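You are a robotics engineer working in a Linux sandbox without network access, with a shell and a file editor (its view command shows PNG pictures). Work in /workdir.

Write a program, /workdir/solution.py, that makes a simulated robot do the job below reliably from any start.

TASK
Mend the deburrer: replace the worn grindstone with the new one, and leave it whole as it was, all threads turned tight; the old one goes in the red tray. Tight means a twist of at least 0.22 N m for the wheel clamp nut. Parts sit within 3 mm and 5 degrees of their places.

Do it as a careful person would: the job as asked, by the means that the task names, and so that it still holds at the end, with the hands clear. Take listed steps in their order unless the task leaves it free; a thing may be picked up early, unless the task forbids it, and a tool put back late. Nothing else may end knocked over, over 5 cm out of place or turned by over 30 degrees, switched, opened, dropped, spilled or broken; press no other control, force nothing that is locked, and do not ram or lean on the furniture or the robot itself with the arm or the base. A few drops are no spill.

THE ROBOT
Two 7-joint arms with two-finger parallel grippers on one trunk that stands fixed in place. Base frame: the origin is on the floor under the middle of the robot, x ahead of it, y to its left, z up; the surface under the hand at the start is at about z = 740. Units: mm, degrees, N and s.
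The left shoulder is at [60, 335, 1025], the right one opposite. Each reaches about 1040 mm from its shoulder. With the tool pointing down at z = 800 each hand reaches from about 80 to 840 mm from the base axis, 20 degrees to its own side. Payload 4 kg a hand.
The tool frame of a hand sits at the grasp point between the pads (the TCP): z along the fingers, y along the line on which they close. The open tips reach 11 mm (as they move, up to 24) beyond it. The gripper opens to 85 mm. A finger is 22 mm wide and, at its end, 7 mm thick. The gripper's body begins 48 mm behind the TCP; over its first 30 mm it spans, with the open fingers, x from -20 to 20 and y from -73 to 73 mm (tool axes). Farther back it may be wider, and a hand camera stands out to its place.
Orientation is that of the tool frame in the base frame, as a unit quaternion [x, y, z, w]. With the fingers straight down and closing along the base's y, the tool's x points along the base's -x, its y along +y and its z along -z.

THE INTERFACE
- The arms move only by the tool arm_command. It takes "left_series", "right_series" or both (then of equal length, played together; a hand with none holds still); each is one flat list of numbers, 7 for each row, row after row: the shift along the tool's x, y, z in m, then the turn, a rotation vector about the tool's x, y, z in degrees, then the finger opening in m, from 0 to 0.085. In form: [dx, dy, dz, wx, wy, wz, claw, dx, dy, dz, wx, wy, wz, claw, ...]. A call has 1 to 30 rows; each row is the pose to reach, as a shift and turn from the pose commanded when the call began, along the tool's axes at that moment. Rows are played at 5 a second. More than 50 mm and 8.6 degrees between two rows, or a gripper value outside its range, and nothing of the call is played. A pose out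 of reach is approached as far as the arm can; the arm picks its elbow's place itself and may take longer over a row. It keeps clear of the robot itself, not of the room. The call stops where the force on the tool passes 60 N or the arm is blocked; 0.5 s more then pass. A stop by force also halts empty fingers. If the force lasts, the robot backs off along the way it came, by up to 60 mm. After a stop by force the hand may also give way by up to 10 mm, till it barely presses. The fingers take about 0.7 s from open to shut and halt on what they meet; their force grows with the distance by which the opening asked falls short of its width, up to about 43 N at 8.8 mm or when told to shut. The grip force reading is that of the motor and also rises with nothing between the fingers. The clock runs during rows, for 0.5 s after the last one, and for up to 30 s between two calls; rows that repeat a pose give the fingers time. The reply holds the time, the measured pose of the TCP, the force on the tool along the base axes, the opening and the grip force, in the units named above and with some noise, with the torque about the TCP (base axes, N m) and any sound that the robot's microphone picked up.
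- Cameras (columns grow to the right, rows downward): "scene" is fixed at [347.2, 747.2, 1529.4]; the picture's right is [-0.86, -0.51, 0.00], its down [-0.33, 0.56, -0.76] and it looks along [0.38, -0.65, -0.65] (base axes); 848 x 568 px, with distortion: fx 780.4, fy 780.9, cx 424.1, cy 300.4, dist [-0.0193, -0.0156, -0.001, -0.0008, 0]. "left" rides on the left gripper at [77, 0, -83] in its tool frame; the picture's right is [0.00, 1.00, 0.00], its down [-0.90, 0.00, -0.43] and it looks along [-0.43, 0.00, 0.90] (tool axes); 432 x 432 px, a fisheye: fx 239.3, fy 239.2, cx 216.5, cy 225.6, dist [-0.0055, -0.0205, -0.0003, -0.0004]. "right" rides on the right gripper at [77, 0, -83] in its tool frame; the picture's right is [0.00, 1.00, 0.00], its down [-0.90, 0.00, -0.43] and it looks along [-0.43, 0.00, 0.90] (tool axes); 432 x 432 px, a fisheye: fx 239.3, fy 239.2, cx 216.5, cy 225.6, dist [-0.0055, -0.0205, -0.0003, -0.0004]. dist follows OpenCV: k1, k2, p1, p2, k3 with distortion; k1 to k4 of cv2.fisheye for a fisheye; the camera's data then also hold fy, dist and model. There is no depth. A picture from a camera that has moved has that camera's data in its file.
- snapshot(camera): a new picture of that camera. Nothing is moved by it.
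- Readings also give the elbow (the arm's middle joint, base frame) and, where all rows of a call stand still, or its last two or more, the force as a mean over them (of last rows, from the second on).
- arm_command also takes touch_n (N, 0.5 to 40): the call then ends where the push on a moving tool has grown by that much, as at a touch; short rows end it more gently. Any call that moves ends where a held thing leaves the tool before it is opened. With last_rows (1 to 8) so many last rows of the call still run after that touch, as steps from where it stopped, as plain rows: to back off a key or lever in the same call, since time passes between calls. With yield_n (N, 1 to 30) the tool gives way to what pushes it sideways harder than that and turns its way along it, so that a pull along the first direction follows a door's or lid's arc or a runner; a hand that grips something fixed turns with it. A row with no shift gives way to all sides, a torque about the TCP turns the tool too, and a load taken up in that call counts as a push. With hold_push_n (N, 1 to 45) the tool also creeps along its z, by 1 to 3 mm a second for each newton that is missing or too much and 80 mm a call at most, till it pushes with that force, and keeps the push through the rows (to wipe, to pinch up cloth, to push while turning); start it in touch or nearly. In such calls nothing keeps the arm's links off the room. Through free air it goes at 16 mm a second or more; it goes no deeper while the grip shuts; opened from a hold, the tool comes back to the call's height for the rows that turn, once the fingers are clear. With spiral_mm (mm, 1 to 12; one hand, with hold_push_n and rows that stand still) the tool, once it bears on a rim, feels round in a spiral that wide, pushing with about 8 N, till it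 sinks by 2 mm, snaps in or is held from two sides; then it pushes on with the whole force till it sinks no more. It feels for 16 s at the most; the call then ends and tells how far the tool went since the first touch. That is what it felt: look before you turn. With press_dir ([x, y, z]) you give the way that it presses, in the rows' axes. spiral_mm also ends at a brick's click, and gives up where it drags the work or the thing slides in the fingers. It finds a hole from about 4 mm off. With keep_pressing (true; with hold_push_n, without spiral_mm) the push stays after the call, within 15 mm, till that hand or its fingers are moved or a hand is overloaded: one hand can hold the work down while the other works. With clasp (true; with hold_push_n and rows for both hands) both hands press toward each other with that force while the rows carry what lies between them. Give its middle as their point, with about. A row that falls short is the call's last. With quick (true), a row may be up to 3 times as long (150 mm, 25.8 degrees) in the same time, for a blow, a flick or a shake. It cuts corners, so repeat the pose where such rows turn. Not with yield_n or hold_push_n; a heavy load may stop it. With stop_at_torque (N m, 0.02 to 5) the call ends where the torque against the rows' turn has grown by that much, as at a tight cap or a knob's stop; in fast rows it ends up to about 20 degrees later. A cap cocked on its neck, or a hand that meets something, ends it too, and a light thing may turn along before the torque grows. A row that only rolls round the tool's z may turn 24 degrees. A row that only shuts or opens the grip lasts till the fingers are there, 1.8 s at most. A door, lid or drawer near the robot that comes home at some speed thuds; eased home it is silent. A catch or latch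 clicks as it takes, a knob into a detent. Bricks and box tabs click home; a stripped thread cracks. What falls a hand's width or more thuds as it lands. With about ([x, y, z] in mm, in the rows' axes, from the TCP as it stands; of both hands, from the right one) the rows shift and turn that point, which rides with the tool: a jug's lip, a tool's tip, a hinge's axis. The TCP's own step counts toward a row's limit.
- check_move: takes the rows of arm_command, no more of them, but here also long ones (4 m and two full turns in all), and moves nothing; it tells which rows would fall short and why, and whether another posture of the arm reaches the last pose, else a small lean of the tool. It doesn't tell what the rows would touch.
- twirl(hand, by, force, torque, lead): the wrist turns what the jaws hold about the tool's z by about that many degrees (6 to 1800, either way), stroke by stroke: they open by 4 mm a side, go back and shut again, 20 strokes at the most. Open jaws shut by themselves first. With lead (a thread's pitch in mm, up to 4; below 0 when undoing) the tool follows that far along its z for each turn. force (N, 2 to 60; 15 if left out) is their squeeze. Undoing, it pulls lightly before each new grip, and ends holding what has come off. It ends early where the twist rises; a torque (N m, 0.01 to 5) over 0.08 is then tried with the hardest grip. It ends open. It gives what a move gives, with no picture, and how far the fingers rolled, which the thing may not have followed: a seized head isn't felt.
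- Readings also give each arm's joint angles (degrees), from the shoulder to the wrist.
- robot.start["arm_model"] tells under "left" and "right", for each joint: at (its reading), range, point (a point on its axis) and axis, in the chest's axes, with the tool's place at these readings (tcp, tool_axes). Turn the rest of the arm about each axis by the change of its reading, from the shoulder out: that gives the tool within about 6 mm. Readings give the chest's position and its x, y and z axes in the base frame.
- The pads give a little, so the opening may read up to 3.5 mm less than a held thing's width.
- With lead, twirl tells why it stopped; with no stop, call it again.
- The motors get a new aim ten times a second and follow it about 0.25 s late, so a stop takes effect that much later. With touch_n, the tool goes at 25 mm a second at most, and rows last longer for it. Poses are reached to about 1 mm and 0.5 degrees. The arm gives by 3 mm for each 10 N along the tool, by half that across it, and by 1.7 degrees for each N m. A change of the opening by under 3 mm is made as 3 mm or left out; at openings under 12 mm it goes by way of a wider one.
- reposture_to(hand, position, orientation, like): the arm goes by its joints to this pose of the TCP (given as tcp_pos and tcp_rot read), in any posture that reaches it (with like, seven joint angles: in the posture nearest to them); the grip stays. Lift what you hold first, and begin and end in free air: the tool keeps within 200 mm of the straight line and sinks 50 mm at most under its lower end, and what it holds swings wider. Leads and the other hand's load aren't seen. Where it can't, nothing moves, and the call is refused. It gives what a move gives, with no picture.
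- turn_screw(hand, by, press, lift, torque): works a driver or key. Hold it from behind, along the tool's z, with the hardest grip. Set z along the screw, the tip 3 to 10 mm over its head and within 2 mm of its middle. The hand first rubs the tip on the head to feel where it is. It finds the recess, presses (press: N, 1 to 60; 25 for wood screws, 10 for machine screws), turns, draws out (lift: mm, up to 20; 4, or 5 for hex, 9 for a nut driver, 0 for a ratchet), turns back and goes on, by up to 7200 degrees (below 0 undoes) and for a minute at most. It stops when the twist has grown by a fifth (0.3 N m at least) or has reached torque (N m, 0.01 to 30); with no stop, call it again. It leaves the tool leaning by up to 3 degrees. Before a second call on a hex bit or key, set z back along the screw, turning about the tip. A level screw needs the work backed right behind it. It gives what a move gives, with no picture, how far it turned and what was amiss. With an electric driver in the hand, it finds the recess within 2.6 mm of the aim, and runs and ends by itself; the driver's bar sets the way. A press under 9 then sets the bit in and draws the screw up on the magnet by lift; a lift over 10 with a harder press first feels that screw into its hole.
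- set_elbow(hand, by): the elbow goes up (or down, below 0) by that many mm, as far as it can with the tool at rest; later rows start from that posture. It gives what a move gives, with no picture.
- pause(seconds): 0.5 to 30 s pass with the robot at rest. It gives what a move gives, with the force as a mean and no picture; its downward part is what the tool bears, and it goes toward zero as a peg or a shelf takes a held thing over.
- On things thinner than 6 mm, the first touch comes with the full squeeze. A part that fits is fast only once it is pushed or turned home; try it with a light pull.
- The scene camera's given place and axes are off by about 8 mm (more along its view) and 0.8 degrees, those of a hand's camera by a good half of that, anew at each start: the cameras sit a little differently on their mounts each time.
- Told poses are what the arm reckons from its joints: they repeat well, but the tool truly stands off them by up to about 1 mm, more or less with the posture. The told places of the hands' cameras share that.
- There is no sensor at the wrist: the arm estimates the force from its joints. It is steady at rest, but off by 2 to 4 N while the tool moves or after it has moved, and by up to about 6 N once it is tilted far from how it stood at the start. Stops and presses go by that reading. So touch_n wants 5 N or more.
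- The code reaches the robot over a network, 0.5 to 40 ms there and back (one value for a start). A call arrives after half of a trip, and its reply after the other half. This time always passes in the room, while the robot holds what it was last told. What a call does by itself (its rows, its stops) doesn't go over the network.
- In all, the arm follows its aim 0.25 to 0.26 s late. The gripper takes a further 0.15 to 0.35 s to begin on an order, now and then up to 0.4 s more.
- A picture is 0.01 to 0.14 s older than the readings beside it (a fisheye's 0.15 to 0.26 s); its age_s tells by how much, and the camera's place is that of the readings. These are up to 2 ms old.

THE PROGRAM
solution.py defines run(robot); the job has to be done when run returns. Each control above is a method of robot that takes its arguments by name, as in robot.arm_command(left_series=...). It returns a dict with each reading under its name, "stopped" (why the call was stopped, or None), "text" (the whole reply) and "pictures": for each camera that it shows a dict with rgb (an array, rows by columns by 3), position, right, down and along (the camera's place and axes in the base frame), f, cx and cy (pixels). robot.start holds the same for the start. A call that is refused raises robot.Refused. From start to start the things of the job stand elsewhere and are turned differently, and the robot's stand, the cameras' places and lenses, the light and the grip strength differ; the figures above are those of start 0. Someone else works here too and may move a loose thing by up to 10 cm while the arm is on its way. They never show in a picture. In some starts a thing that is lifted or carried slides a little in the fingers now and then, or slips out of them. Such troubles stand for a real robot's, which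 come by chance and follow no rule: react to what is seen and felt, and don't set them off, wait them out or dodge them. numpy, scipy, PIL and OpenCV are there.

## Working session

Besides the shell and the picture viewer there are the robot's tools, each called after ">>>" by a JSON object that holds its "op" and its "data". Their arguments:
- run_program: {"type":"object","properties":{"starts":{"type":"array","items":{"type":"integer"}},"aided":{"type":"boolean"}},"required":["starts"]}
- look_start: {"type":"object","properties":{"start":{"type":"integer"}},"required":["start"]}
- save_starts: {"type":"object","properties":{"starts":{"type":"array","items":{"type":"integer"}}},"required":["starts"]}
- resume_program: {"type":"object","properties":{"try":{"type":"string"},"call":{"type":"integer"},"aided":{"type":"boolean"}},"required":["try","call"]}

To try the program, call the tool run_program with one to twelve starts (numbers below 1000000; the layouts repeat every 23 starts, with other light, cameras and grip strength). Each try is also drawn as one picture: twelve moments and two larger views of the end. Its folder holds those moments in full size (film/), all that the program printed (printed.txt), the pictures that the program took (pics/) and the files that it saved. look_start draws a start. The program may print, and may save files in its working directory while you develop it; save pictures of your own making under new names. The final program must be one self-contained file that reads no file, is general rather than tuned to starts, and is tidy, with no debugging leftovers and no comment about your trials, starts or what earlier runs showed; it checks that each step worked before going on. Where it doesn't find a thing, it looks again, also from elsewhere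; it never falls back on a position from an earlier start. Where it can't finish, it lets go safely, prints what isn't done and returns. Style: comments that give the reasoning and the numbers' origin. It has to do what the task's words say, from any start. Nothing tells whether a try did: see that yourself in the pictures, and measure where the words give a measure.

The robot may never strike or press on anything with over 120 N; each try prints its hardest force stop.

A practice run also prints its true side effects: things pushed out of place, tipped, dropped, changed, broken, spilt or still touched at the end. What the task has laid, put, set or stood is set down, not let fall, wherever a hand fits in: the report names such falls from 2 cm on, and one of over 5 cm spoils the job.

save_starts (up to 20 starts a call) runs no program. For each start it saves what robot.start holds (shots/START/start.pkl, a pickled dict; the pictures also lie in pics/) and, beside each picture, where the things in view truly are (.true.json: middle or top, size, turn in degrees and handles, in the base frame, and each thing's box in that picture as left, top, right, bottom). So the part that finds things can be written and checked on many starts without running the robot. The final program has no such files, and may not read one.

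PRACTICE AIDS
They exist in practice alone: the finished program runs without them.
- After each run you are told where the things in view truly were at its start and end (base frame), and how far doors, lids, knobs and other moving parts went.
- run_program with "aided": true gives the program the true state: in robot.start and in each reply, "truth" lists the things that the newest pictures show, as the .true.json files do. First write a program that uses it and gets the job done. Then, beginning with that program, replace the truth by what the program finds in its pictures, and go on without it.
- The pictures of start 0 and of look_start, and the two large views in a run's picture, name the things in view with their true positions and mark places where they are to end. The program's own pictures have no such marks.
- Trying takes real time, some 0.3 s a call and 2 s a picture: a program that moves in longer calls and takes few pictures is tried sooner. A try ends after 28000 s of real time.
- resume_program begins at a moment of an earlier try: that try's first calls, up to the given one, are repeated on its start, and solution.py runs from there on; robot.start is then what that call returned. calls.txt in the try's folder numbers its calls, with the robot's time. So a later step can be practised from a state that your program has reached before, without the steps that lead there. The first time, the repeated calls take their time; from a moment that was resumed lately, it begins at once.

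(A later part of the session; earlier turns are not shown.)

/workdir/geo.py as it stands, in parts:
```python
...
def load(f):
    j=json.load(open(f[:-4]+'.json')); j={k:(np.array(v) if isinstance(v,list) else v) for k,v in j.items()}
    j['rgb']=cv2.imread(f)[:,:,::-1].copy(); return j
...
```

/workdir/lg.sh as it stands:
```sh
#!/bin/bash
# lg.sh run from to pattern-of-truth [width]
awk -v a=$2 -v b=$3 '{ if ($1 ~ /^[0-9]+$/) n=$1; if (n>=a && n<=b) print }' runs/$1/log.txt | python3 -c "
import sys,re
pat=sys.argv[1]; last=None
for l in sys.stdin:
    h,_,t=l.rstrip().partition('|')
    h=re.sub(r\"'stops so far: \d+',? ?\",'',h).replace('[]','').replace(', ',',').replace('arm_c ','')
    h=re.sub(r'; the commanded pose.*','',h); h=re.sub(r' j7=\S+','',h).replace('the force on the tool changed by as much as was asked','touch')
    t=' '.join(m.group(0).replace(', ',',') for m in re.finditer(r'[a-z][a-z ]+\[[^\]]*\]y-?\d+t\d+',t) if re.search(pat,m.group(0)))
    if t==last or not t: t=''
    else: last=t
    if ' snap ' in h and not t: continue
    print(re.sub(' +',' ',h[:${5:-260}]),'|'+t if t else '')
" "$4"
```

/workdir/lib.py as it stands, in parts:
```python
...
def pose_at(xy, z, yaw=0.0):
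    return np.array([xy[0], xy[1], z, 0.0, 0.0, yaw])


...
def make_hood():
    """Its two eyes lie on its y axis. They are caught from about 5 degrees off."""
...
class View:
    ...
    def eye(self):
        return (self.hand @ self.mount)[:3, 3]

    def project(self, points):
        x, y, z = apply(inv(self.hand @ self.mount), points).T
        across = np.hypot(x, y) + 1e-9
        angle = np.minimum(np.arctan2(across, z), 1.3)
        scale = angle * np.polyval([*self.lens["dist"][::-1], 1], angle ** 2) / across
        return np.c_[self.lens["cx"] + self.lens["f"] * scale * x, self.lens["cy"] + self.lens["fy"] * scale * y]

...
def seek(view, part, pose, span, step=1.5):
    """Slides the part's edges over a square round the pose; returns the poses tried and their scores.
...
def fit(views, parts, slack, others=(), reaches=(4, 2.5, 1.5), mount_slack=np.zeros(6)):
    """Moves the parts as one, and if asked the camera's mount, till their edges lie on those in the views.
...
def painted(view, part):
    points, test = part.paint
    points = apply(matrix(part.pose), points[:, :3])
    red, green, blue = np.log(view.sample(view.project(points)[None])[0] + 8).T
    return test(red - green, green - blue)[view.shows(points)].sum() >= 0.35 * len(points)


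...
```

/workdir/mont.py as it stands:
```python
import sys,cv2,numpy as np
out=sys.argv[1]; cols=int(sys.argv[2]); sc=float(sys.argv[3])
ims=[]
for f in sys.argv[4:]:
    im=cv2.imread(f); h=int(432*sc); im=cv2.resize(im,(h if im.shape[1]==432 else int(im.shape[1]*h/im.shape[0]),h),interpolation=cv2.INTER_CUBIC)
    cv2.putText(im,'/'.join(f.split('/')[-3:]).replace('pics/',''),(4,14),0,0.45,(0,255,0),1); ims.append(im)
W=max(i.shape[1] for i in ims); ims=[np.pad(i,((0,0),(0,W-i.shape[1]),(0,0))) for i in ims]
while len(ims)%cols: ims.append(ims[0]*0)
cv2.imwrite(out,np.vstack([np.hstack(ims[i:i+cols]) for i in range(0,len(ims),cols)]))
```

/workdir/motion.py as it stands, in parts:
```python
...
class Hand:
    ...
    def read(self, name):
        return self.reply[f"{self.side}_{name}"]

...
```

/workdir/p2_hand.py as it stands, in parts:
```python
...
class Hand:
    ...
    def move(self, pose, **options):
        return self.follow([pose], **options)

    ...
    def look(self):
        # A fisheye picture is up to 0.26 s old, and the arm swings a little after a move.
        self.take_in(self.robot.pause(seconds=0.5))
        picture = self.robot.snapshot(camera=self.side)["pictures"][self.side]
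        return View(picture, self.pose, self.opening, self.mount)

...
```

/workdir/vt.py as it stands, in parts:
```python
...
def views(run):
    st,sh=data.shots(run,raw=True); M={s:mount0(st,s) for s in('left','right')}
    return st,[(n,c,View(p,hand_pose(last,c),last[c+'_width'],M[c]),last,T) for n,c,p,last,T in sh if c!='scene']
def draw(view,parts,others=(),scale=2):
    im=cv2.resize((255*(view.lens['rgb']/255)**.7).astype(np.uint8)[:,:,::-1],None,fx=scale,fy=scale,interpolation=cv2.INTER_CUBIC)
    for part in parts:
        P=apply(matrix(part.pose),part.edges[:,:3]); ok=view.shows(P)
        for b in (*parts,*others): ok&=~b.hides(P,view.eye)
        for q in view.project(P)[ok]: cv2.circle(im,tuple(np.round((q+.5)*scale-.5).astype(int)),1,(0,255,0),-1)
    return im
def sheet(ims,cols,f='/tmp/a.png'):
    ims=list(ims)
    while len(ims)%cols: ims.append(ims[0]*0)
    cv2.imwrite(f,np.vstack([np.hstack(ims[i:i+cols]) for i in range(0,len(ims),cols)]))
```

```bash
cd /workdir; cat motion.py; cat aided.py
```

```text
import numpy as np
import cv2
from scipy.spatial.transform import Rotation as Rot

DOWN = Rot.from_quat([0, 1, 0, 0])
UP = np.array([0.0, 0.0, 1.0])
WRIST = 309.5
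REACH = 730.0


def attitude(yaw, lean=0.0):
    return Rot.from_euler("ZY", [yaw, -lean], degrees=True) * DOWN


def at(xy, z):
    return np.array([xy[0], xy[1], z], float)


class Hand:
    def __init__(self, robot, side):
        self.robot, self.side = robot, side
        self.sign = 1 if side == "left" else -1
        self.shoulder = np.array([60.0, 335.0 * self.sign, 1025.0])
        self.opening = 85.0
        self.reply = robot.start
        self.adopt()

    def read(self, name):
        return self.reply[f"{self.side}_{name}"]

    def measured(self):
        return np.array(self.read("tcp_pos"), float), Rot.from_quat(self.read("tcp_rot"))

    def bearing(self, xy):
        return np.degrees(np.arctan2(xy[1] - self.shoulder[1], xy[0] - self.shoulder[0]))

    def adopt(self):
        self.pos, self.rot = self.measured()
        yaw, pitch, _ = (self.rot * DOWN.inv()).as_euler("ZYX", degrees=True)
        rough = self.bearing(self.pos) + self.sign * (180 - self.read("joint angles")[6])
        self.yaw, self.lean = yaw + 360 * round((rough - yaw) / 360), -pitch

    def reaches(self, pos, yaw=0.0, lean=0.0):
        wrist = pos - attitude(yaw, lean).apply([0, 0, WRIST])
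        return np.linalg.norm(wrist - self.shoulder) <= REACH

    def go(self, pos=None, yaw=None, lean=None, opening=None, step=35.0, rest=0, **options):
        goal = np.r_[self.pos if pos is None else pos, self.yaw if yaw is None else yaw,
                     self.lean if lean is None else lean]
        if opening is not None:
            self.opening = opening
        while True:
            begin = np.r_[self.pos, self.yaw, self.lean]
            way = goal - begin
            count = int(max(1, np.ceil(np.linalg.norm(way[:3]) / step), np.ceil(np.hypot(*way[3:]) / 7.5)))
            now = min(count, 20)
            rows = []
            for i in list(range(1, now + 1)) + [now] * (rest if now == count else 0):
                pose = begin + way * i / count
                turn = self.rot.inv() * attitude(*pose[3:])
                rows += [*self.rot.inv().apply(pose[:3] - self.pos) / 1000,
                         *turn.as_rotvec(degrees=True), self.opening / 1000]
            self.reply = self.robot.arm_command(**{self.side + "_series": [float(v) for v in rows]}, **options)
            self.pos, self.yaw, self.lean = pose[:3], pose[3], pose[4]
            self.rot = attitude(self.yaw, self.lean)
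            pos, rot = self.measured()
            astray = np.linalg.norm(pos - self.pos) > 3 or np.degrees((rot.inv() * self.rot).magnitude()) > 2
            if self.reply["stopped"] or astray or "hold_push_n" in options:
                self.adopt()
                return False
            if now == count:
                return True

    def settle(self, pos, yaw=None, lean=None):
        self.go(pos, yaw, lean, rest=1)
        for _ in range(3):
            now, rot = self.measured()
            if np.linalg.norm((now - self.pos)[:2]) < 0.45 and np.degrees((rot.inv() * self.rot).magnitude()) < 0.35:
                break
            goal = self.pos, self.yaw, self.lean
            self.pos = self.pos + 0.7 * (now - self.pos)
            self.rot = self.rot * Rot.from_rotvec(0.7 * (self.rot.inv() * rot).as_rotvec())
            self.go(*goal, rest=1)

    def look(self):
        self.reply = self.robot.pause(seconds=0.5)
        shot = self.robot.snapshot(camera=self.side)
        self.reply = {**self.reply, 'truth': shot.get('truth', [])}
        return shot

    def twirl(self, **how):
        self.reply = self.robot.twirl(hand=self.side, **how)
        self.adopt()
        return self.reply

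KNOWN = {}
def run(robot):
    L, R = Hand(robot, 'left'), Hand(robot, 'right')
    def T(name, rep=None):
        for t in (rep or {}).get('truth', []):
            if 'centre' in t: KNOWN[t['name']] = t
        return np.array(KNOWN[name]['centre'])
    def see(h, name):
        return T(name, h.look())
    m = T('wheel hood', robot.start)[:2]
    def away(h):
        h.go(at(h.pos, max(h.pos[2], 900)))
        h.go(np.array([380, 400 * h.sign, 1000]), h.sign * 30, 0, 85)
    main, other = (L, R) if m[1] > -15 else (R, L)
    for h, o in ((other, main), (main, other)):
        away(o)
        phi = h.bearing(m); u = np.array([np.cos(np.radians(phi)), np.sin(np.radians(phi))])
        for back, z, psi, lean in [(60, 1000, 25, 0), (0, 940, 25, 0), (0, 940, 110, 0), (0, 940, 195, 0), (0, 940, 60, 0), (10, 935, 25, 20), (0, 920, 25, 0)]:
            while not h.reaches(at(m - back * u, z), phi + h.sign * psi, lean): back += 5
            h.go(at(m - back * u, z), phi + h.sign * psi, lean); h.look()
    def pick(h, name, dz, w, yaw, lean=0):
        for k in range(4):
            p = T(name, h.reply)
            z = max(p[2] + dz + 50, 860)
            h.go(at(h.pos, max(h.pos[2], 910))); h.go(at(p, max(z, h.pos[2] - 20)), yaw, lean, 85); p = see(h, name)
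            h.go(at(p, p[2] + dz + 40)); p = see(h, name)
            if np.linalg.norm(p[:2] - h.pos[:2]) > 5: print('MOVED', name); continue
            h.go(at(p, p[2] + dz), opening=w + 20, step=12); h.settle(at(p, p[2] + dz)); p = see(h, name)
            if np.linalg.norm(p[:2] - h.pos[:2]) > 5: print('MOVED late', name); continue
            return
    def carry(h, name, pts):
        for p in pts:
            ok = h.go(p, step=25); q = see(h, name)
            print('carry', name, np.round(q - h.measured()[0], 1), KNOWN[name]['tilt'], KNOWN[name]['yaw'], h.read('width'), ok, h.reply['stopped'])
            if h.read('width') < 15 or not ok:
                robot.snapshot(camera='scene'); print('LOST', name, q, KNOWN[name]['tilt']); return False
        return True
    def put(h, z, w):
        h.go(at(h.pos, z - 4), step=4, touch_n=8)
        if h.pos[2] > z + 2.5:
            print('high', h.pos, z); h.go(rest=3, hold_push_n=10, spiral_mm=4); print('now', h.pos)
        h.go(opening=w + 18, rest=3); h.look(); h.go(h.pos + 50 * UP); h.look()
    h = main
    hp = m + [-190, h.sign * 0 - 190]; npk = m + [-200, 60 if h is R else 0]
    if np.linalg.norm(T('grindstone')[:2] - npk) < 130: npk = m + [-200, 140]
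    if h is L: hp, npk = m + [-215, -60], m + [-230, 110]
    for k in range(4):
        pick(h, 'wheel hood', 49, 25, 0); h.go(opening=0, rest=3); h.look()
        p = T('wheel hood')
        if carry(h, 'wheel hood', [at(p, 963 if p[2] > 820 else 850), at(hp, 963 if p[2] > 820 else 850), at(hp, 842)]): put(h, 832, 25); break
    h.go(at(h.pos, 920))
    pick(h, 'wheel clamp nut', 19, 26, h.bearing(m) + h.sign * 20)
    for k in range(8):
        rep = h.twirl(by=-720, force=30, torque=1.0, lead=-1.5)
        if rep['stopped']: break
    h.opening = 0
    for k in range(4):
        if carry(h, 'wheel clamp nut', [at(h.pos, 905), at(npk, 905), at(npk, 780)]): put(h, 769, 30); break
        pick(h, 'wheel clamp nut', 19, 30, h.yaw); h.go(opening=0, rest=3)
    if h is L: away(L)
    lean = 0 if R.reaches(at(m, 905)) else 15
    for k in range(4):
        pick(R, 'worn grindstone', 16, 56, 0, lean); R.go(opening=0, rest=3); R.look()
        if not carry(R, 'worn grindstone', [at(R.pos, 900), at(T('red tray', R.reply), 900)]): continue
        if carry(R, 'worn grindstone', [at(T('red tray', R.reply), 850), at(T('red tray', R.reply), 782)]): put(R, 770, 56); break
    s = T('grindstone'); h = L if s[1] > m[1] + 60 else main
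    if h is L: away(R)
    lean = 0 if h.reaches(at(m, 905)) and h.reaches(at(s, 905)) else 15
    yaw = 270 if abs(s[1] - m[1]) < 165 and abs(s[0] - m[0]) < 100 else h.bearing(s) + h.sign * 25
    if yaw == 270: lean = 0
    for k in range(4):
        pick(h, 'grindstone', 16, 56, yaw, lean); h.go(opening=0, rest=3); h.look()
        if carry(h, 'grindstone', [at(h.pos, 800), at(h.pos, 900), at(m, 900)]):
            h.settle(at(m - (T('grindstone')[:2] - h.measured()[0][:2]), 892)); h.look(); put(h, 850, 56); break
    if h is not main: away(h)
    h = main
    for k in range(4):
        pick(h, 'wheel clamp nut', 19, 30, h.bearing(m) + h.sign * 35); h.go(opening=0, rest=3); h.look()
        if carry(h, 'wheel clamp nut', [at(h.pos, 800), at(h.pos, 905), at(m, 905)]): break
    h.settle(at(m, 895)); h.look(); h.go(at(m, 878), step=4, touch_n=8)
    if h.pos[2] > 885: print('high', h.pos); h.go(rest=3, hold_push_n=10, spiral_mm=4); print('now', h.pos)
    h.look()
    for k in range(6):
        rep = h.twirl(by=720, force=20, torque=0.45, lead=1.5); h.opening = 46; h.look()
        if rep['stopped']: break
    for k in range(4):
        pick(h, 'wheel hood', 49, 25, 0); h.go(opening=0, rest=3); h.look()
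        if carry(h, 'wheel hood', [at(h.pos, 860), at(h.pos, 963), at(m, 963)]):
            h.settle(at(m, 934)); h.look(); put(h, 902, 25); break
    away(h)
```

```bash
cd /workdir; ls runs/010_start26 runs/010_start26/film; cat runs/010_start26/printed.txt | head -20; ./lg.sh 010_start26 0 60 'hood' 230; grep -l "leant" runs/*/* 2>/dev/null | head -20; python3 - <<'E'
import pickle,json,glob,numpy as np
for s in range(20):
    st=pickle.load(open(f'shots/{s}/start.pkl','rb'))
    f=glob.glob(f'shots/{s}/pics/*scene.true.json')[0]; t=json.load(open(f))
    t=t if isinstance(t,list) else t.get('things',t)
    h=[x for x in t if x['name']=='wheel hood'][0]['centre']
    print(s,h[:2],'R',np.round(st['right_tcp_pos']),np.round(st['right_elbow']),'L',np.round(st['left_tcp_pos']),np.round(st['left_elbow']))
E
```

```text
runs/010_start26:
calls.txt
film
film.png
log.pkl
log.txt
pics
printed.txt
solution.py

runs/010_start26/film:
00_0s.png
01_6s.png
02_6s.png
03_11s.png
04_20s.png
05_26s.png
06_26s.png
07_32s.png
08_41s.png
09_47s.png
10_47s.png
11_48s.png
36 Stopped: the deburrer doesn't look as it should to the left camera. Not done: look the bench over, take the hood off, take the nut off, put the worn stone in the tray, fit the new stone, put the nut on, tighten the nut, put the hood back, take the hands clear.
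1 1.3 set_e l [419.9,187.5,1098.1] [-0.0,0.0,0.0] F[-0.2,-0.2,0.2] w85.2 e[147,342,1436] {'by': 120} ['left hand out of reach,approached as far as the arm can: row 1']  |wheel hood[655,60,853]y-90t0
2 2.1 set_e r [446.7,-108.8,1068.1] [-0.0,0.0,0.0] F[0.0,0.0,0.1] w85.2 e[203,-303,1420] {'by': 120} ['right hand out of reach,approached as far as the arm can: row 1']  
3 4.2 r [380.3,-248.3,1079.0] [0.2,0.2,-9.9] F[0.7,0.4,-0.6] w85.2 e[84,-337,1445] ['the right upper arm leant on something,up to 27 N']  
4 6.3 l [450.4,50.3,1060.0] [-2.9,-14.6,-11.2] F[0.2,-0.1,1.1] w85.2 e[183,307,1427] ['the right upper arm leant on something,up to 28 N']  
7 10.4 l [449.4,250.1,1060.4] [3.5,-14.9,12.6] F[1.5,-2.2,0.7] w85.2 e[87,339,1445] ['the right upper arm leant on something,up to 29 N']  
10 15.3 l [450.6,-119.8,1060.8] [-6.1,-13.7,-24.1] F[0.2,-0.3,0.3] w85.2 e[261,204,1372] ['the right upper arm leant on something,up to 29 N']  
13 20.2 l [571.5,98.7,1058.8] [-0.2,-14.8,0.0] F[0.8,-0.7,0.4] w85.2 e[258,306,1395] ['the right upper arm leant on something,up to 29 N']  
16 23.7 l [644.1,54.0,979.2] [-0.1,0.0,-0.9] F[1.0,-0.4,0.1] w85.2 e[389,237,1271] ['the right upper arm leant on something,up to 28 N']  
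19 26.3 l [628.4,13.9,974.6] [0.1,0.5,-0.3] F[1.2,-0.6,-0.1] w85.2 e[386,209,1262] ['the right upper arm leant on something,up to 28 N']  
22 30.8 l [647.8,55.9,939.9] [-0.0,0.0,84.6] F[0.1,-1.6,1.6] w85.2 e[381,220,1274] ['the right upper arm leant on something,up to 26 N']  
25 35.3 l [647.8,55.4,939.8] [0.2,-0.1,169.7] F[0.8,-1.4,0.1] w85.2 e[366,192,1279] ['the right upper arm leant on something,up to 25 N']  
28 41.5 l [667.7,95.8,960.0] [-0.2,0.2,24.4] F[0.2,-0.6,0.4] w85.2 e[396,253,1266] ['the right upper arm leant on something,up to 26 N']  
31 44.6 l [647.8,55.0,934.8] [0.2,-20.0,-0.3] F[2.0,-0.6,1.6] w85.2 e[330,257,1339] ['the right upper arm leant on something,up to 27 N']  
34 47.4 l [648.3,54.9,922.4] [-0.2,0.0,-0.3] F[0.2,-0.5,0.7] w85.2 e[396,240,1262] ['the right upper arm leant on something,up to 27 N']  
>> . calibrated left 0.33 [654.84 59.85 810. 0. 0. -53.55] [ 3.33 6.47 8.57 -0.11 0.39 0.31] 
>> Stopped: the deburrer doesn't look as it should to the left camera. Not done: look the bench over,take the hood off,take the nut off,put the worn stone in the tray,fit the new stone,put the nut on,tighten the nut,put the hood b 
runs/006_start3/log.pkl
runs/006_start3/log.txt
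runs/007_start24/log.pkl
runs/007_start24/log.txt
runs/007_start26/log.pkl
runs/007_start26/log.txt
runs/010_start26/log.pkl
runs/010_start26/log.txt
0 [655.0, 10.0] R [ 439. -135. 1047.] [ 209. -340. 1418.] L [ 428.  169. 1112.] [ 165.  341. 1432.]
1 [655.0, 10.0] R [ 437. -143. 1076.] [ 194. -340. 1424.] L [ 408.  212. 1107.] [ 198.  446. 1405.]
2 [655.0, -90.0] R [ 454. -296. 1070.] [ 190. -463. 1402.] L [ 369.   71. 1140.] [ 145.  291. 1435.]
3 [655.0, 60.0] R [ 428. -168. 1132.] [ 165. -340. 1432.] L [ 396.  234. 1112.] [ 100.  338. 1444.]
4 [655.0, 10.0] R [ 497. -219. 1058.] [ 229. -379. 1407.] L [ 432.  156. 1122.] [ 174.  334. 1430.]
5 [655.0, -40.0] R [ 406. -217. 1119.] [ 164. -418. 1423.] L [ 428.  169. 1075.] [ 167.  337. 1432.]
6 [555.0, 10.0] R [ 501. -210. 1055.] [ 237. -377. 1404.] L [ 475.  263. 1042.] [ 195.  390. 1419.]
7 [655.0, 10.0] R [ 437. -144. 1142.] [ 181. -326. 1428.] L [ 419.  188. 1146.] [ 153.  354. 1435.]
8 [655.0, -40.0] R [ 466. -279. 1066.] [ 226. -483. 1380.] L [ 439.  137. 1116.] [ 192.  331. 1425.]
9 [655.0, -40.0] R [ 471. -270. 1054.] [ 207. -436. 1405.] L [ 441.  134. 1097.] [ 197.  334. 1423.]
10 [655.0, 10.0] R [ 442. -127. 1083.] [ 197. -323. 1423.] L [ 405.  218. 1126.] [ 114.  338. 1442.]
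11 [655.0, 60.0] R [ 446. -111. 1098.] [ 198. -304. 1421.] L [ 404.  219. 1131.] [ 124.  363. 1439.]
12 [555.0, -90.0] R [ 464. -283. 1066.] [ 199. -450. 1404.] L [ 455.   63. 1124.] [ 212.  262. 1411.]
13 [605.0, -90.0] R [ 444. -313. 1052.] [ 193. -501. 1386.] L [ 440.  134. 1110.] [ 192.  327. 1424.]
14 [555.0, 10.0] R [ 403. -220. 1142.] [ 127. -369. 1438.] L [ 408.  212. 1147.] [ 120.  338. 1441.]
15 [655.0, 60.0] R [ 430. -162. 1096.] [ 177. -347. 1429.] L [ 413.  201. 1114.] [ 149.  373. 1434.]
16 [555.0, -40.0] R [ 456. -295. 1046.] [ 209. -488. 1385.] L [ 450.   93. 1042.] [ 223.  302. 1412.]
17 [605.0, -40.0] R [ 399. -229. 1148.] [ 120. -374. 1439.] L [ 437.  144. 1081.] [ 183.  326. 1427.]
18 [555.0, 10.0] R [ 430. -161. 1127.] [ 174. -343. 1430.] L [ 417.  193. 1082.] [ 149.  353. 1435.]
19 [605.0, -40.0] R [ 424. -178. 1073.] [ 187. -382. 1423.] L [ 438.  139. 1137.] [ 180.  318. 1428.]
```

View /workdir/runs/010_start26/film/04_20s.png

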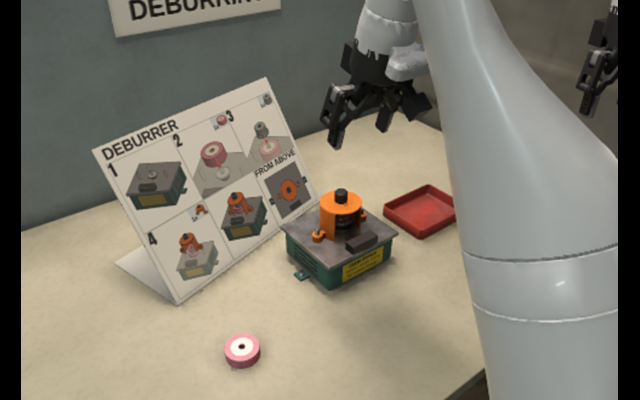

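```bash
cd /workdir; for r in 006_start3 007_start24 007_start26 010_start26; do echo $r; grep -n "leant" runs/$r/log.txt | head -3 | cut -c1-220; done; python3 - <<'E'
import pickle,glob,numpy as np
# right elbows relative to machine y, with contact flag
rows=[]
for f in sorted(glob.glob('runs/*/log.pkl')):
    try: st,log=pickle.load(open(f,'rb'))
    except Exception as e: continue
    h=[t for t in st.get('truth',[]) if t['name']=='wheel hood']
    if not h: continue
    m=h[0]['centre']
    txt=open(f.replace('log.pkl','log.txt')).read().split('\n')
    le={int(l.split()[0]) for l in txt if 'leant' in l and l.split()[0].isdigit()}
    for n,name,kw,rep in log:
        if 'right_elbow' in rep: 
            e=rep['right_elbow']; rows.append((round((e[0])/15)*15,round((e[1]-m[1])/15)*15,round(e[2]/15)*15,n in le,m[0],m[1]))
rows=sorted(set(r for r in rows if r[1]<-360))
for r in rows: print(r)
E
```

```text
006_start3
11:25 34.5 arm_c r [478.7, -218.7, 967.9] [-15.4, -0.3, 0.0] F[1.1, -1.0, 0.2] w85.3 g0.2 j7=135.6  ['the right upper arm leant on something, up to 38 N', 'stops so far: 1', 'stopped in row 12 (right hand): the arm was b
007_start24
18:25 32.2 arm_c r [449.6, -290.6, 977.4] [-20.1, 0.0, 0.0] F[0.9, 1.3, -1.4] w85.2 g0.1 j7=133.7  ['the right upper arm leant on something, up to 39 N', 'stops so far: 1', 'stopped in row 13 (right hand): the arm was bl
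168:205 623.7 arm_c r [501.1, -319.9, 953.1] [-15.7, -0.1, 0.0] F[0.7, 0.7, 0.6] w85.2 g0.0 j7=142.1  ['the right upper arm leant on something, up to 43 N', 'stops so far: 2', 'stopped in row 7 (right hand): the arm was 
007_start26
18:25 31.1 arm_c r [451.8, -262.1, 974.3] [-19.1, 0.1, -0.0] F[0.4, -0.5, -0.9] w85.2 g0.1 j7=144.0  ['the right upper arm leant on something, up to 31 N', 'stops so far: 1', 'stopped in row 13 (right hand): the arm was 
116:147 357.9 arm_c r [530.5, -265.0, 941.0] [-13.0, -8.3, 0.3] F[-0.3, -2.0, -0.2] w85.2 g0.1 j7=142.6  ['the right upper arm leant on something, up to 18 N', 'stops so far: 2', 'stopped in row 7 (right hand): the arm w
010_start26
3:3 4.2 arm_c r [380.3, -248.3, 1079.0] [0.2, 0.2, -9.9] F[0.7, 0.4, -0.6] w85.2 e[84, -337, 1445] j7=155.0  ['the right upper arm leant on something, up to 27 N'] | grindstone[561, 334, 750]y-130t0 wheel hood[655, 60, 8
4:4 6.3 arm_c l [450.4, 50.3, 1060.0] [-2.9, -14.6, -11.2] F[0.2, -0.1, 1.1] w85.2 e[183, 307, 1427] j7=137.3  ['the right upper arm leant on something, up to 28 N'] | grindstone[561, 334, 750]y-130t0 wheel hood[655, 60,
6:7 10.4 arm_c l [449.4, 250.1, 1060.4] [3.5, -14.9, 12.6] F[1.5, -2.2, 0.7] w85.2 e[87, 339, 1445] j7=143.9  ['the right upper arm leant on something, up to 29 N'] | grindstone[561, 334, 750]y-130t0 wheel hood[655, 60, 
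(90, -390, 1410, False, 655.0, -90.0)
(90, -390, 1425, False, 655.0, -40.0)
(90, -390, 1440, False, 555.0, 10.0)
(90, -390, 1440, False, 655.0, 60.0)
(90, -390, 1440, True, 655.0, 60.0)
(90, -375, 1440, False, 555.0, 10.0)
(90, -375, 1440, False, 655.0, -40.0)
(90, -375, 1440, False, 655.0, 10.0)
(105, -405, 1410, False, 605.0, -90.0)
(105, -375, 1440, False, 555.0, 10.0)
(165, -405, 1425, False, 655.0, 10.0)
(165, -405, 1425, False, 655.0, 60.0)
(180, -405, 1425, False, 655.0, 60.0)
(180, -405, 1425, True, 655.0, 60.0)
(195, -435, 1410, False, 655.0, 10.0)
(195, -435, 1410, True, 655.0, 10.0)
(195, -405, 1380, False, 605.0, -90.0)
(195, -375, 1395, False, 655.0, -90.0)
(195, -375, 1410, False, 441.0, -50.0)
(210, -405, 1395, False, 655.0, -40.0)
(210, -390, 1410, False, 655.0, -40.0)
(210, -375, 1395, False, 605.0, -90.0)
(225, -420, 1410, False, 655.0, 60.0)
(225, -420, 1410, True, 655.0, 60.0)
(225, -375, 1395, False, 605.0, -90.0)
(240, -450, 1395, False, 655.0, 10.0)
(240, -450, 1395, True, 655.0, 10.0)
(240, -420, 1410, False, 655.0, 60.0)
(240, -420, 1410, True, 655.0, 60.0)
(240, -390, 1410, False, 555.0, 10.0)
(240, -375, 1380, False, 605.0, -90.0)
(240, -375, 1395, False, 655.0, -40.0)
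(255, -405, 1365, False, 655.0, -90.0)
(255, -405, 1380, False, 655.0, -40.0)
(270, -405, 1350, False, 655.0, -90.0)
(270, -405, 1380, False, 655.0, -40.0)
(270, -375, 1365, False, 605.0, -90.0)
(285, -405, 1335, False, 655.0, -90.0)
(285, -405, 1365, False, 655.0, -40.0)
(285, -375, 1350, False, 605.0, -90.0)
(285, -375, 1365, False, 655.0, -40.0)
(285, -375, 1380, False, 655.0, -40.0)
(300, -405, 1350, False, 655.0, -40.0)
(300, -375, 1365, False, 655.0, -40.0)
(315, -405, 1320, False, 655.0, -90.0)
(315, -405, 1335, False, 655.0, -40.0)
(315, -390, 1350, False, 555.0, 10.0)
(315, -390, 1365, False, 555.0, 10.0)
(330, -405, 1335, False, 655.0, -40.0)
(330, -390, 1335, False, 555.0, 10.0)
(330, -390, 1350, False, 655.0, 60.0)
(330, -375, 1350, False, 655.0, 60.0)
(345, -390, 1320, False, 555.0, 10.0)
(345, -375, 1335, False, 655.0, 60.0)
(360, -375, 1320, False, 655.0, 60.0)
(375, -375, 1305, False, 555.0, 10.0)
(390, -405, 1275, False, 655.0, 10.0)
(405, -405, 1245, False, 655.0, 10.0)
(405, -405, 1260, False, 655.0, 10.0)
(420, -405, 1215, False, 655.0, 10.0)
(420, -405, 1230, False, 655.0, 10.0)
```

```bash
cd /workdir; cat p1_vision.py p2_hand.py > /tmp/x.py; cat >> /tmp/x.py <<'E'
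def run(robot):
    L = Hand(robot, 'left')
    L.move(np.array([500, 200, 1150, 0, 0, 150.0]))
    for p in ([520, 50, 1250, -80, 0, 160.0], [520, 50, 1400, -85, 0, 160.0], [380, 0, 1330, -85, 0, 170.0], [600, 0, 1330, -85, 0, 170.0]):
        L.move(np.array(p, float)); L.look(); print(L.pose.round(1), L.reply['text'][-200:])
E
cat /tmp/x.py dev_tail.py > solution.py
```

```text
(no output)
```

>>> {"op": "run_program", "data": {"starts": [26], "aided": true}}

```text
start 26: the program ran to its end; ended at 18 s after 13 calls; force stops 0; side effects: none; picture: runs/011_start26/film.png
truly, at the start (base frame, mm): grindstone middle [561.0, 334.0, 750.0], turned -130.0 degrees; wheel hood middle [655.0, 60.0, 853.0], turned -90.0 degrees; wheel clamp nut middle [655.0, 60.0, 854.0], turned -90.0 degrees; worn grindstone middle [655.0, 60.0, 834.0], turned -90.0 degrees; red tray top [650.0, -180.0, 744.0], turned -90.0 degrees; red tray middle [650.0, -180.0, 755.0], turned -90.0 degrees
truly, at the end (base frame, mm): grindstone middle [561.0, 334.0, 750.0], turned -130.0 degrees; wheel hood middle [655.0, 60.0, 853.0], turned -90.0 degrees; wheel clamp nut middle [655.0, 60.0, 854.0], turned -90.0 degrees; worn grindstone middle [655.0, 60.0, 834.0], turned -90.0 degrees; red tray top [650.0, -180.0, 744.0], turned -90.0 degrees; red tray middle [650.0, -180.0, 755.0], turned -90.0 degrees
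4 [ 519.1   50.4 1250.5  -80.     0.3  159.6] 
right_joint angles: [12.9, 20.6, -24.7, 79.1, 8.5, 82.1, 142.6]
right_elbow: [202.9, -303.0, 1420.1]
chest position: [0.1, 0.2, 1024.8]
chest axes: [[1.0, 0.0, 0.0], [0.0, 1.0, 0.0], [0.0, 0.0, 1.0]]
7 [ 520.2   50.9 1400.3  -85.    -0.1  160.2] 
right_joint angles: [12.9, 20.6, -24.7, 79.1, 8.5, 82.1, 142.6]
right_elbow: [202.9, -303.0, 1420.1]
chest position: [0.1, 0.2, 1024.8]
chest axes: [[1.0, 0.0, 0.0], [0.0, 1.0, 0.0], [0.0, 0.0, 1.0]]
10 [ 380.5   -1.  1330.1  -85.    -0.2  170.2] 
right_joint angles: [12.9, 20.6, -24.7, 79.1, 8.5, 82.1, 142.6]
right_elbow: [202.9, -303.0, 1420.1]
chest position: [0.1, 0.2, 1024.8]
chest axes: [[1.0, 0.0, 0.0], [0.0, 1.0, 0.0], [0.0, 0.0, 1.0]]
13 [ 599.6    0.1 1330.5  -85.    -0.2  170.2] 
right_joint angles: [12.9, 20.6, -24.7, 79.1, 8.5, 82.1, 142.6]
right_elbow: [202.9, -303.0, 1420.1]
chest position: [0.1, 0.2, 1024.8]
chest axes: [[1.0, 0.0, 0.0], [0.0, 1.0, 0.0], [0.0, 0.0, 1.0]]
```

```bash
cd /workdir; ls runs/011_start26/pics; python3 - <<'E'
from vt import *
st,V=views('011_start26')
sheet([cv2.resize((255*(v.lens['rgb']/255)**.6).astype(np.uint8)[:,:,::-1],None,fx=1.4,fy=1.4) for _,_,v,_,_ in V],2)
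E
```

```text
000_left.json
000_left.png
000_right.json
000_right.png
000_scene.json
000_scene.png
005_left.json
005_left.png
008_left.json
008_left.png
012_left.json
012_left.png
015_left.json
015_left.png
```

View /tmp/a.png

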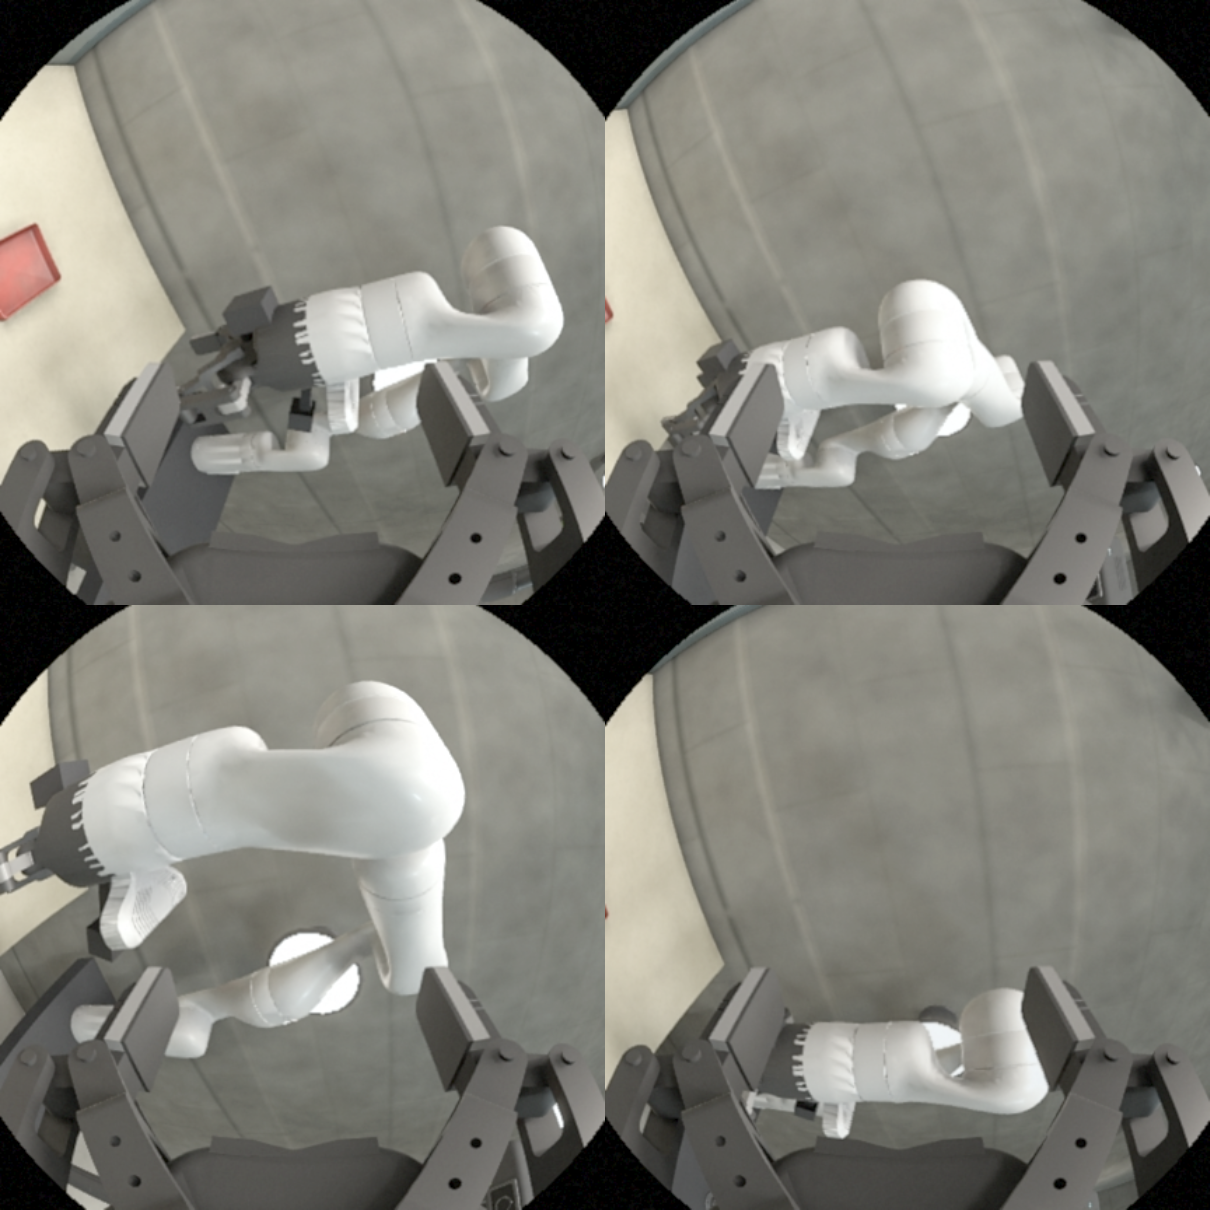

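```bash
cd /workdir; python3 - <<'E'
from vt import *
from scipy.optimize import least_squares
st,V=views('011_start26')
ims=[]
for _,_,v,_,_ in V:
    im=(255*(v.lens['rgb']/255)**1.0).astype(np.uint8)[:,:,::-1]
    ims.append(im)
obs={1:(236,288),2:(224,262),3:(236,318)}
r=least_squares(lambda P:np.concatenate([V[i][2].project(P[None])[0]-p for i,p in obs.items()]),[200,-450,1350.]); print(r.x,r.fun)
print(np.linalg.norm(r.x-V[2][2].eye)*66/239)
# lamp disc outline at various y in view 3
v=V[2][2]; C=v.hand@v.mount
def ray(v,p):
    x=(p[0]-v.lens['cx'])/v.lens['f']; y=(p[1]-v.lens['cy'])/v.lens['fy']; t=np.hypot(x,y); return (v.hand@v.mount)[:3,:3]@np.array([x/t*np.sin(t),y/t*np.sin(t),np.cos(t)])
for Y in(-400,-430,-460):
    print(Y,[np.round(v.eye+ray(v,p)*(Y-v.eye[1])/ray(v,p)[1]) for p in [(192,258),(257,268),(224,233),(228,293)]])
# bench corner
v=V[0][2]
for p in [(53,47),(132,236)]:
    d=ray(v,p); print(v.eye+d*(740-v.eye[2])/d[2])
sheet([cv2.resize(i[200:380,150:330],None,fx=3,fy=3,interpolation=cv2.INTER_CUBIC) for i in ims],2)
E
```

```text
[ 102.05238723 -440.55948275 1265.70974655] [-1.39504572  1.15376482  1.50220996 -0.00692423 -0.28259825 -0.96794651]
175.66353608991247
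-400 [array([ 150., -400., 1192.]), array([ 102., -400., 1347.]), array([ 209., -400., 1281.]), array([  28., -400., 1263.])]
-430 [array([ 131., -430., 1182.]), array([  80., -430., 1347.]), array([ 194., -430., 1277.]), array([ 1.000e+00, -4.300e+02,  1.258e+03])]
-460 [array([ 112., -460., 1172.]), array([  58., -460., 1347.]), array([ 178., -460., 1273.]), array([ -26., -460., 1253.])]
[1111.26246592 -545.41973109  740.        ]
[ 326.43887788 -529.42162006  740.        ]
```

View /tmp/a.png

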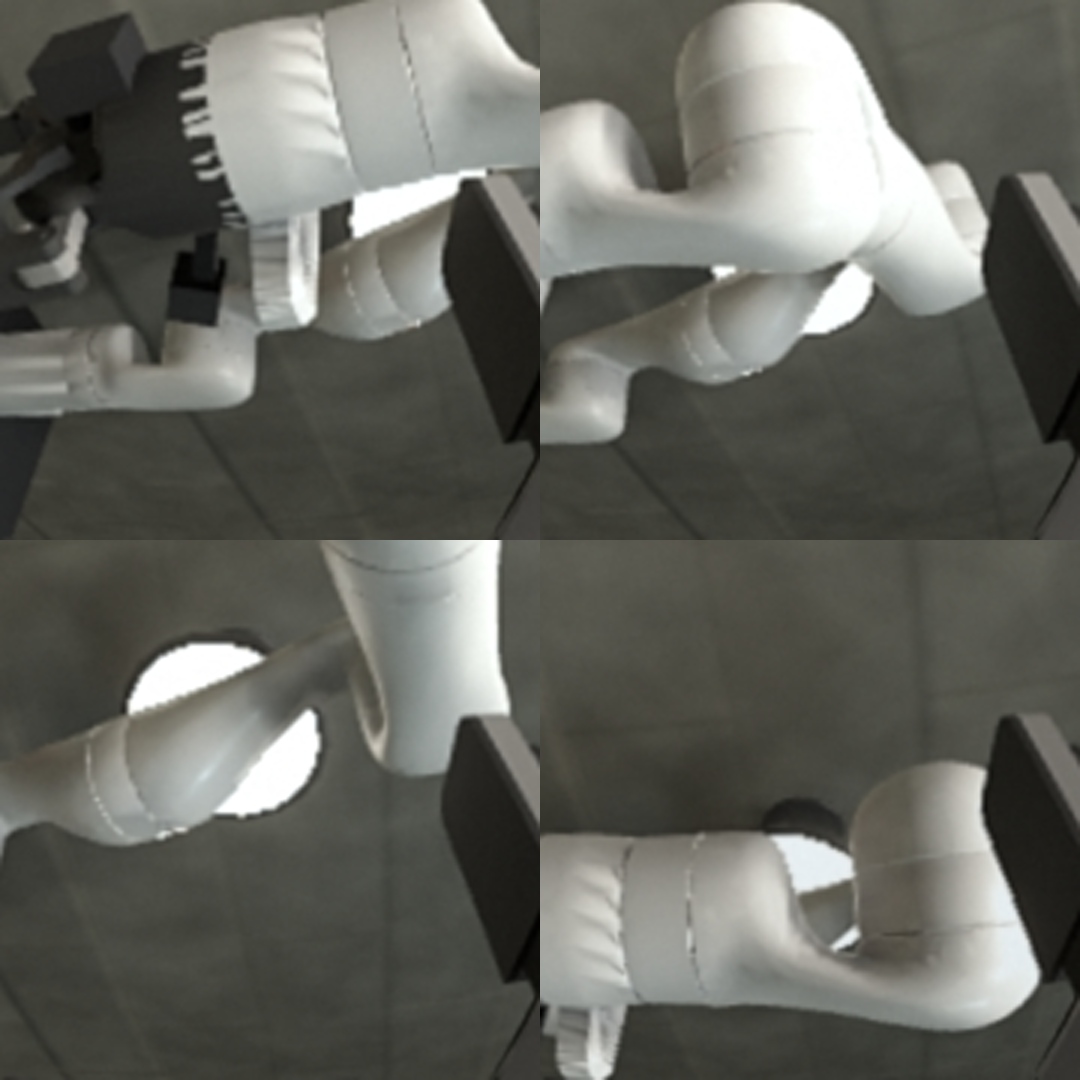

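```bash
cd /workdir
python3 - <<'E'
import pickle,json,glob,numpy as np
for s in range(20):
    T={}
    for f in glob.glob(f'shots/{s}/pics/*.true.json'):
        t=json.load(open(f)); t=t if isinstance(t,list) else t.get('things',t)
        for x in t: T[x['name']]=x
    if s==0: print(T.keys(), [T[k] for k in T if 'leaf' in k])
    h=T['wheel hood']['centre']; 
    print(s,h[:2],'stone',T.get('grindstone',{}).get('centre'),[(T[k].get('centre'),T[k].get('yaw'),T[k].get('size')) for k in T if 'leaf' in k])
E
python3 mont.py /tmp/a.png 5 0.36 $(for s in $(seq 0 19); do ls shots/$s/pics/*scene.png; done)
```

```text
dict_keys(['grindstone', 'wheel hood', 'wheel clamp nut', 'worn grindstone', 'red tray']) []
0 [655.0, 10.0] stone [669.0, 295.0, 750.0] []
1 [655.0, 10.0] stone [652.0, 229.0, 750.0] []
2 [655.0, -90.0] stone [488.0, -77.0, 750.0] []
3 [655.0, 60.0] stone [561.0, 334.0, 750.0] []
4 [655.0, 10.0] stone [683.0, 181.0, 750.0] []
5 [655.0, -40.0] stone [591.0, 231.0, 750.0] []
6 [555.0, 10.0] stone [478.0, 274.0, 750.0] [([788.0, 285.0, 873.0], -103.0, [420.0, 193.0, 265.0])]
7 [655.0, 10.0] stone [770.0, 213.0, 750.0] []
8 [655.0, -40.0] stone [695.0, 130.0, 750.0] []
9 [655.0, -40.0] stone [751.0, 137.0, 750.0] []
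10 [655.0, 10.0] stone [596.0, 270.0, 750.0] []
11 [655.0, 60.0] stone [599.0, 287.0, 750.0] []
12 [555.0, -90.0] stone [675.0, 102.0, 750.0] []
13 [605.0, -90.0] stone [572.0, 60.0, 750.0] [([765.0, 264.0, 873.0], -78.0, [420.0, 193.0, 265.0])]
14 [555.0, 10.0] stone [586.0, 195.0, 750.0] []
15 [655.0, 60.0] stone [678.0, 237.0, 750.0] []
16 [555.0, -40.0] stone [674.0, 83.0, 750.0] []
17 [605.0, -40.0] stone [669.0, 114.0, 750.0] []
18 [555.0, 10.0] stone [486.0, 218.0, 750.0] []
19 [605.0, -40.0] stone [700.0, 130.0, 750.0] []
```

View /tmp/a.png

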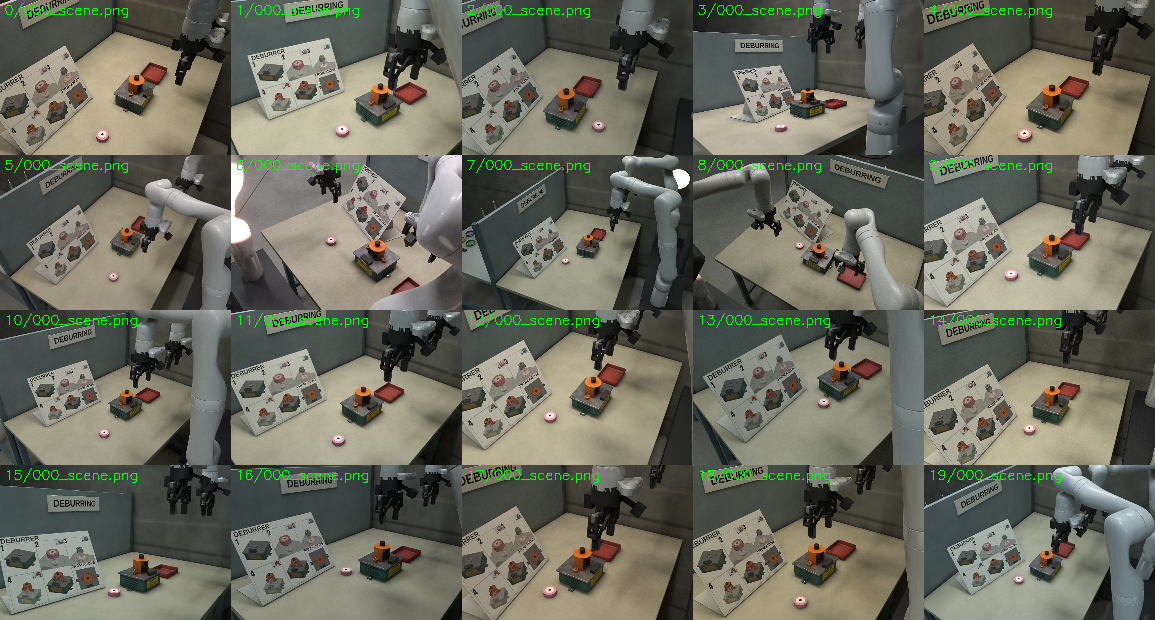

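```bash
cd /workdir; python3 - <<'E'
from vt import *
st,V=views('010_start26')
ims=[]
for n,c,v,last,T in V[:6]:
    hood=make_hood()
    poses,sc=seek(v,hood,pose_at(v.hand[:2,3]+[130,0],810),330,2.0)
    pk=np.unravel_index(sc.argmax(),sc.shape); print(n,poses[pk][:2],sc[pk].round(2),end=' ')
    out=[]
    for turn in hood.turns:
        hood.pose=poses[pk]+[0,0,0,0,0,turn]
        out.append((round(fit([v],[hood],[3,3,0,0,0,4]),2),round(hood.pose[5])))
    print(painted(v,hood),sorted(out)[::-1][:6])
    hood.pose=poses[pk]
    ims.append(draw(v,[hood],scale=1))
sheet(ims,3)
E
```

```text
6 [624.   56.2] 0.36 True [(np.float64(0.38), -18), (np.float64(0.36), -2), (np.float64(0.35), 47), (np.float64(0.35), 47), (np.float64(0.34), 0), (np.float64(0.34), -81)]
9 [653.4  48.1] 0.31 True [(np.float64(0.59), 0), (np.float64(0.58), 2), (np.float64(0.58), 1), (np.float64(0.52), 18), (np.float64(0.5), 33), (np.float64(0.5), 17)]
12 [ 816.6 -345.6] 0.26 False [(np.float64(0.25), 82), (np.float64(0.25), 67), (np.float64(0.25), 60), (np.float64(0.25), 45), (np.float64(0.25), 37), (np.float64(0.25), 22)]
15 [641.   54.7] 0.47 True [(np.float64(0.59), 0), (np.float64(0.48), 3), (np.float64(0.48), -2), (np.float64(0.47), -15), (np.float64(0.46), -51), (np.float64(0.45), 82)]
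18 [644.   56.1] 0.73 True [(np.float64(0.43), -50), (np.float64(0.42), 53), (np.float64(0.42), 0), (np.float64(0.42), -72), (np.float64(0.41), 48), (np.float64(0.4), -53)]
21 [646.4  54. ] 0.61 True [(np.float64(0.44), -5), (np.float64(0.43), -15), (np.float64(0.42), 1), (np.float64(0.41), -49), (np.float64(0.41), -58), (np.float64(0.4), -60)]
```

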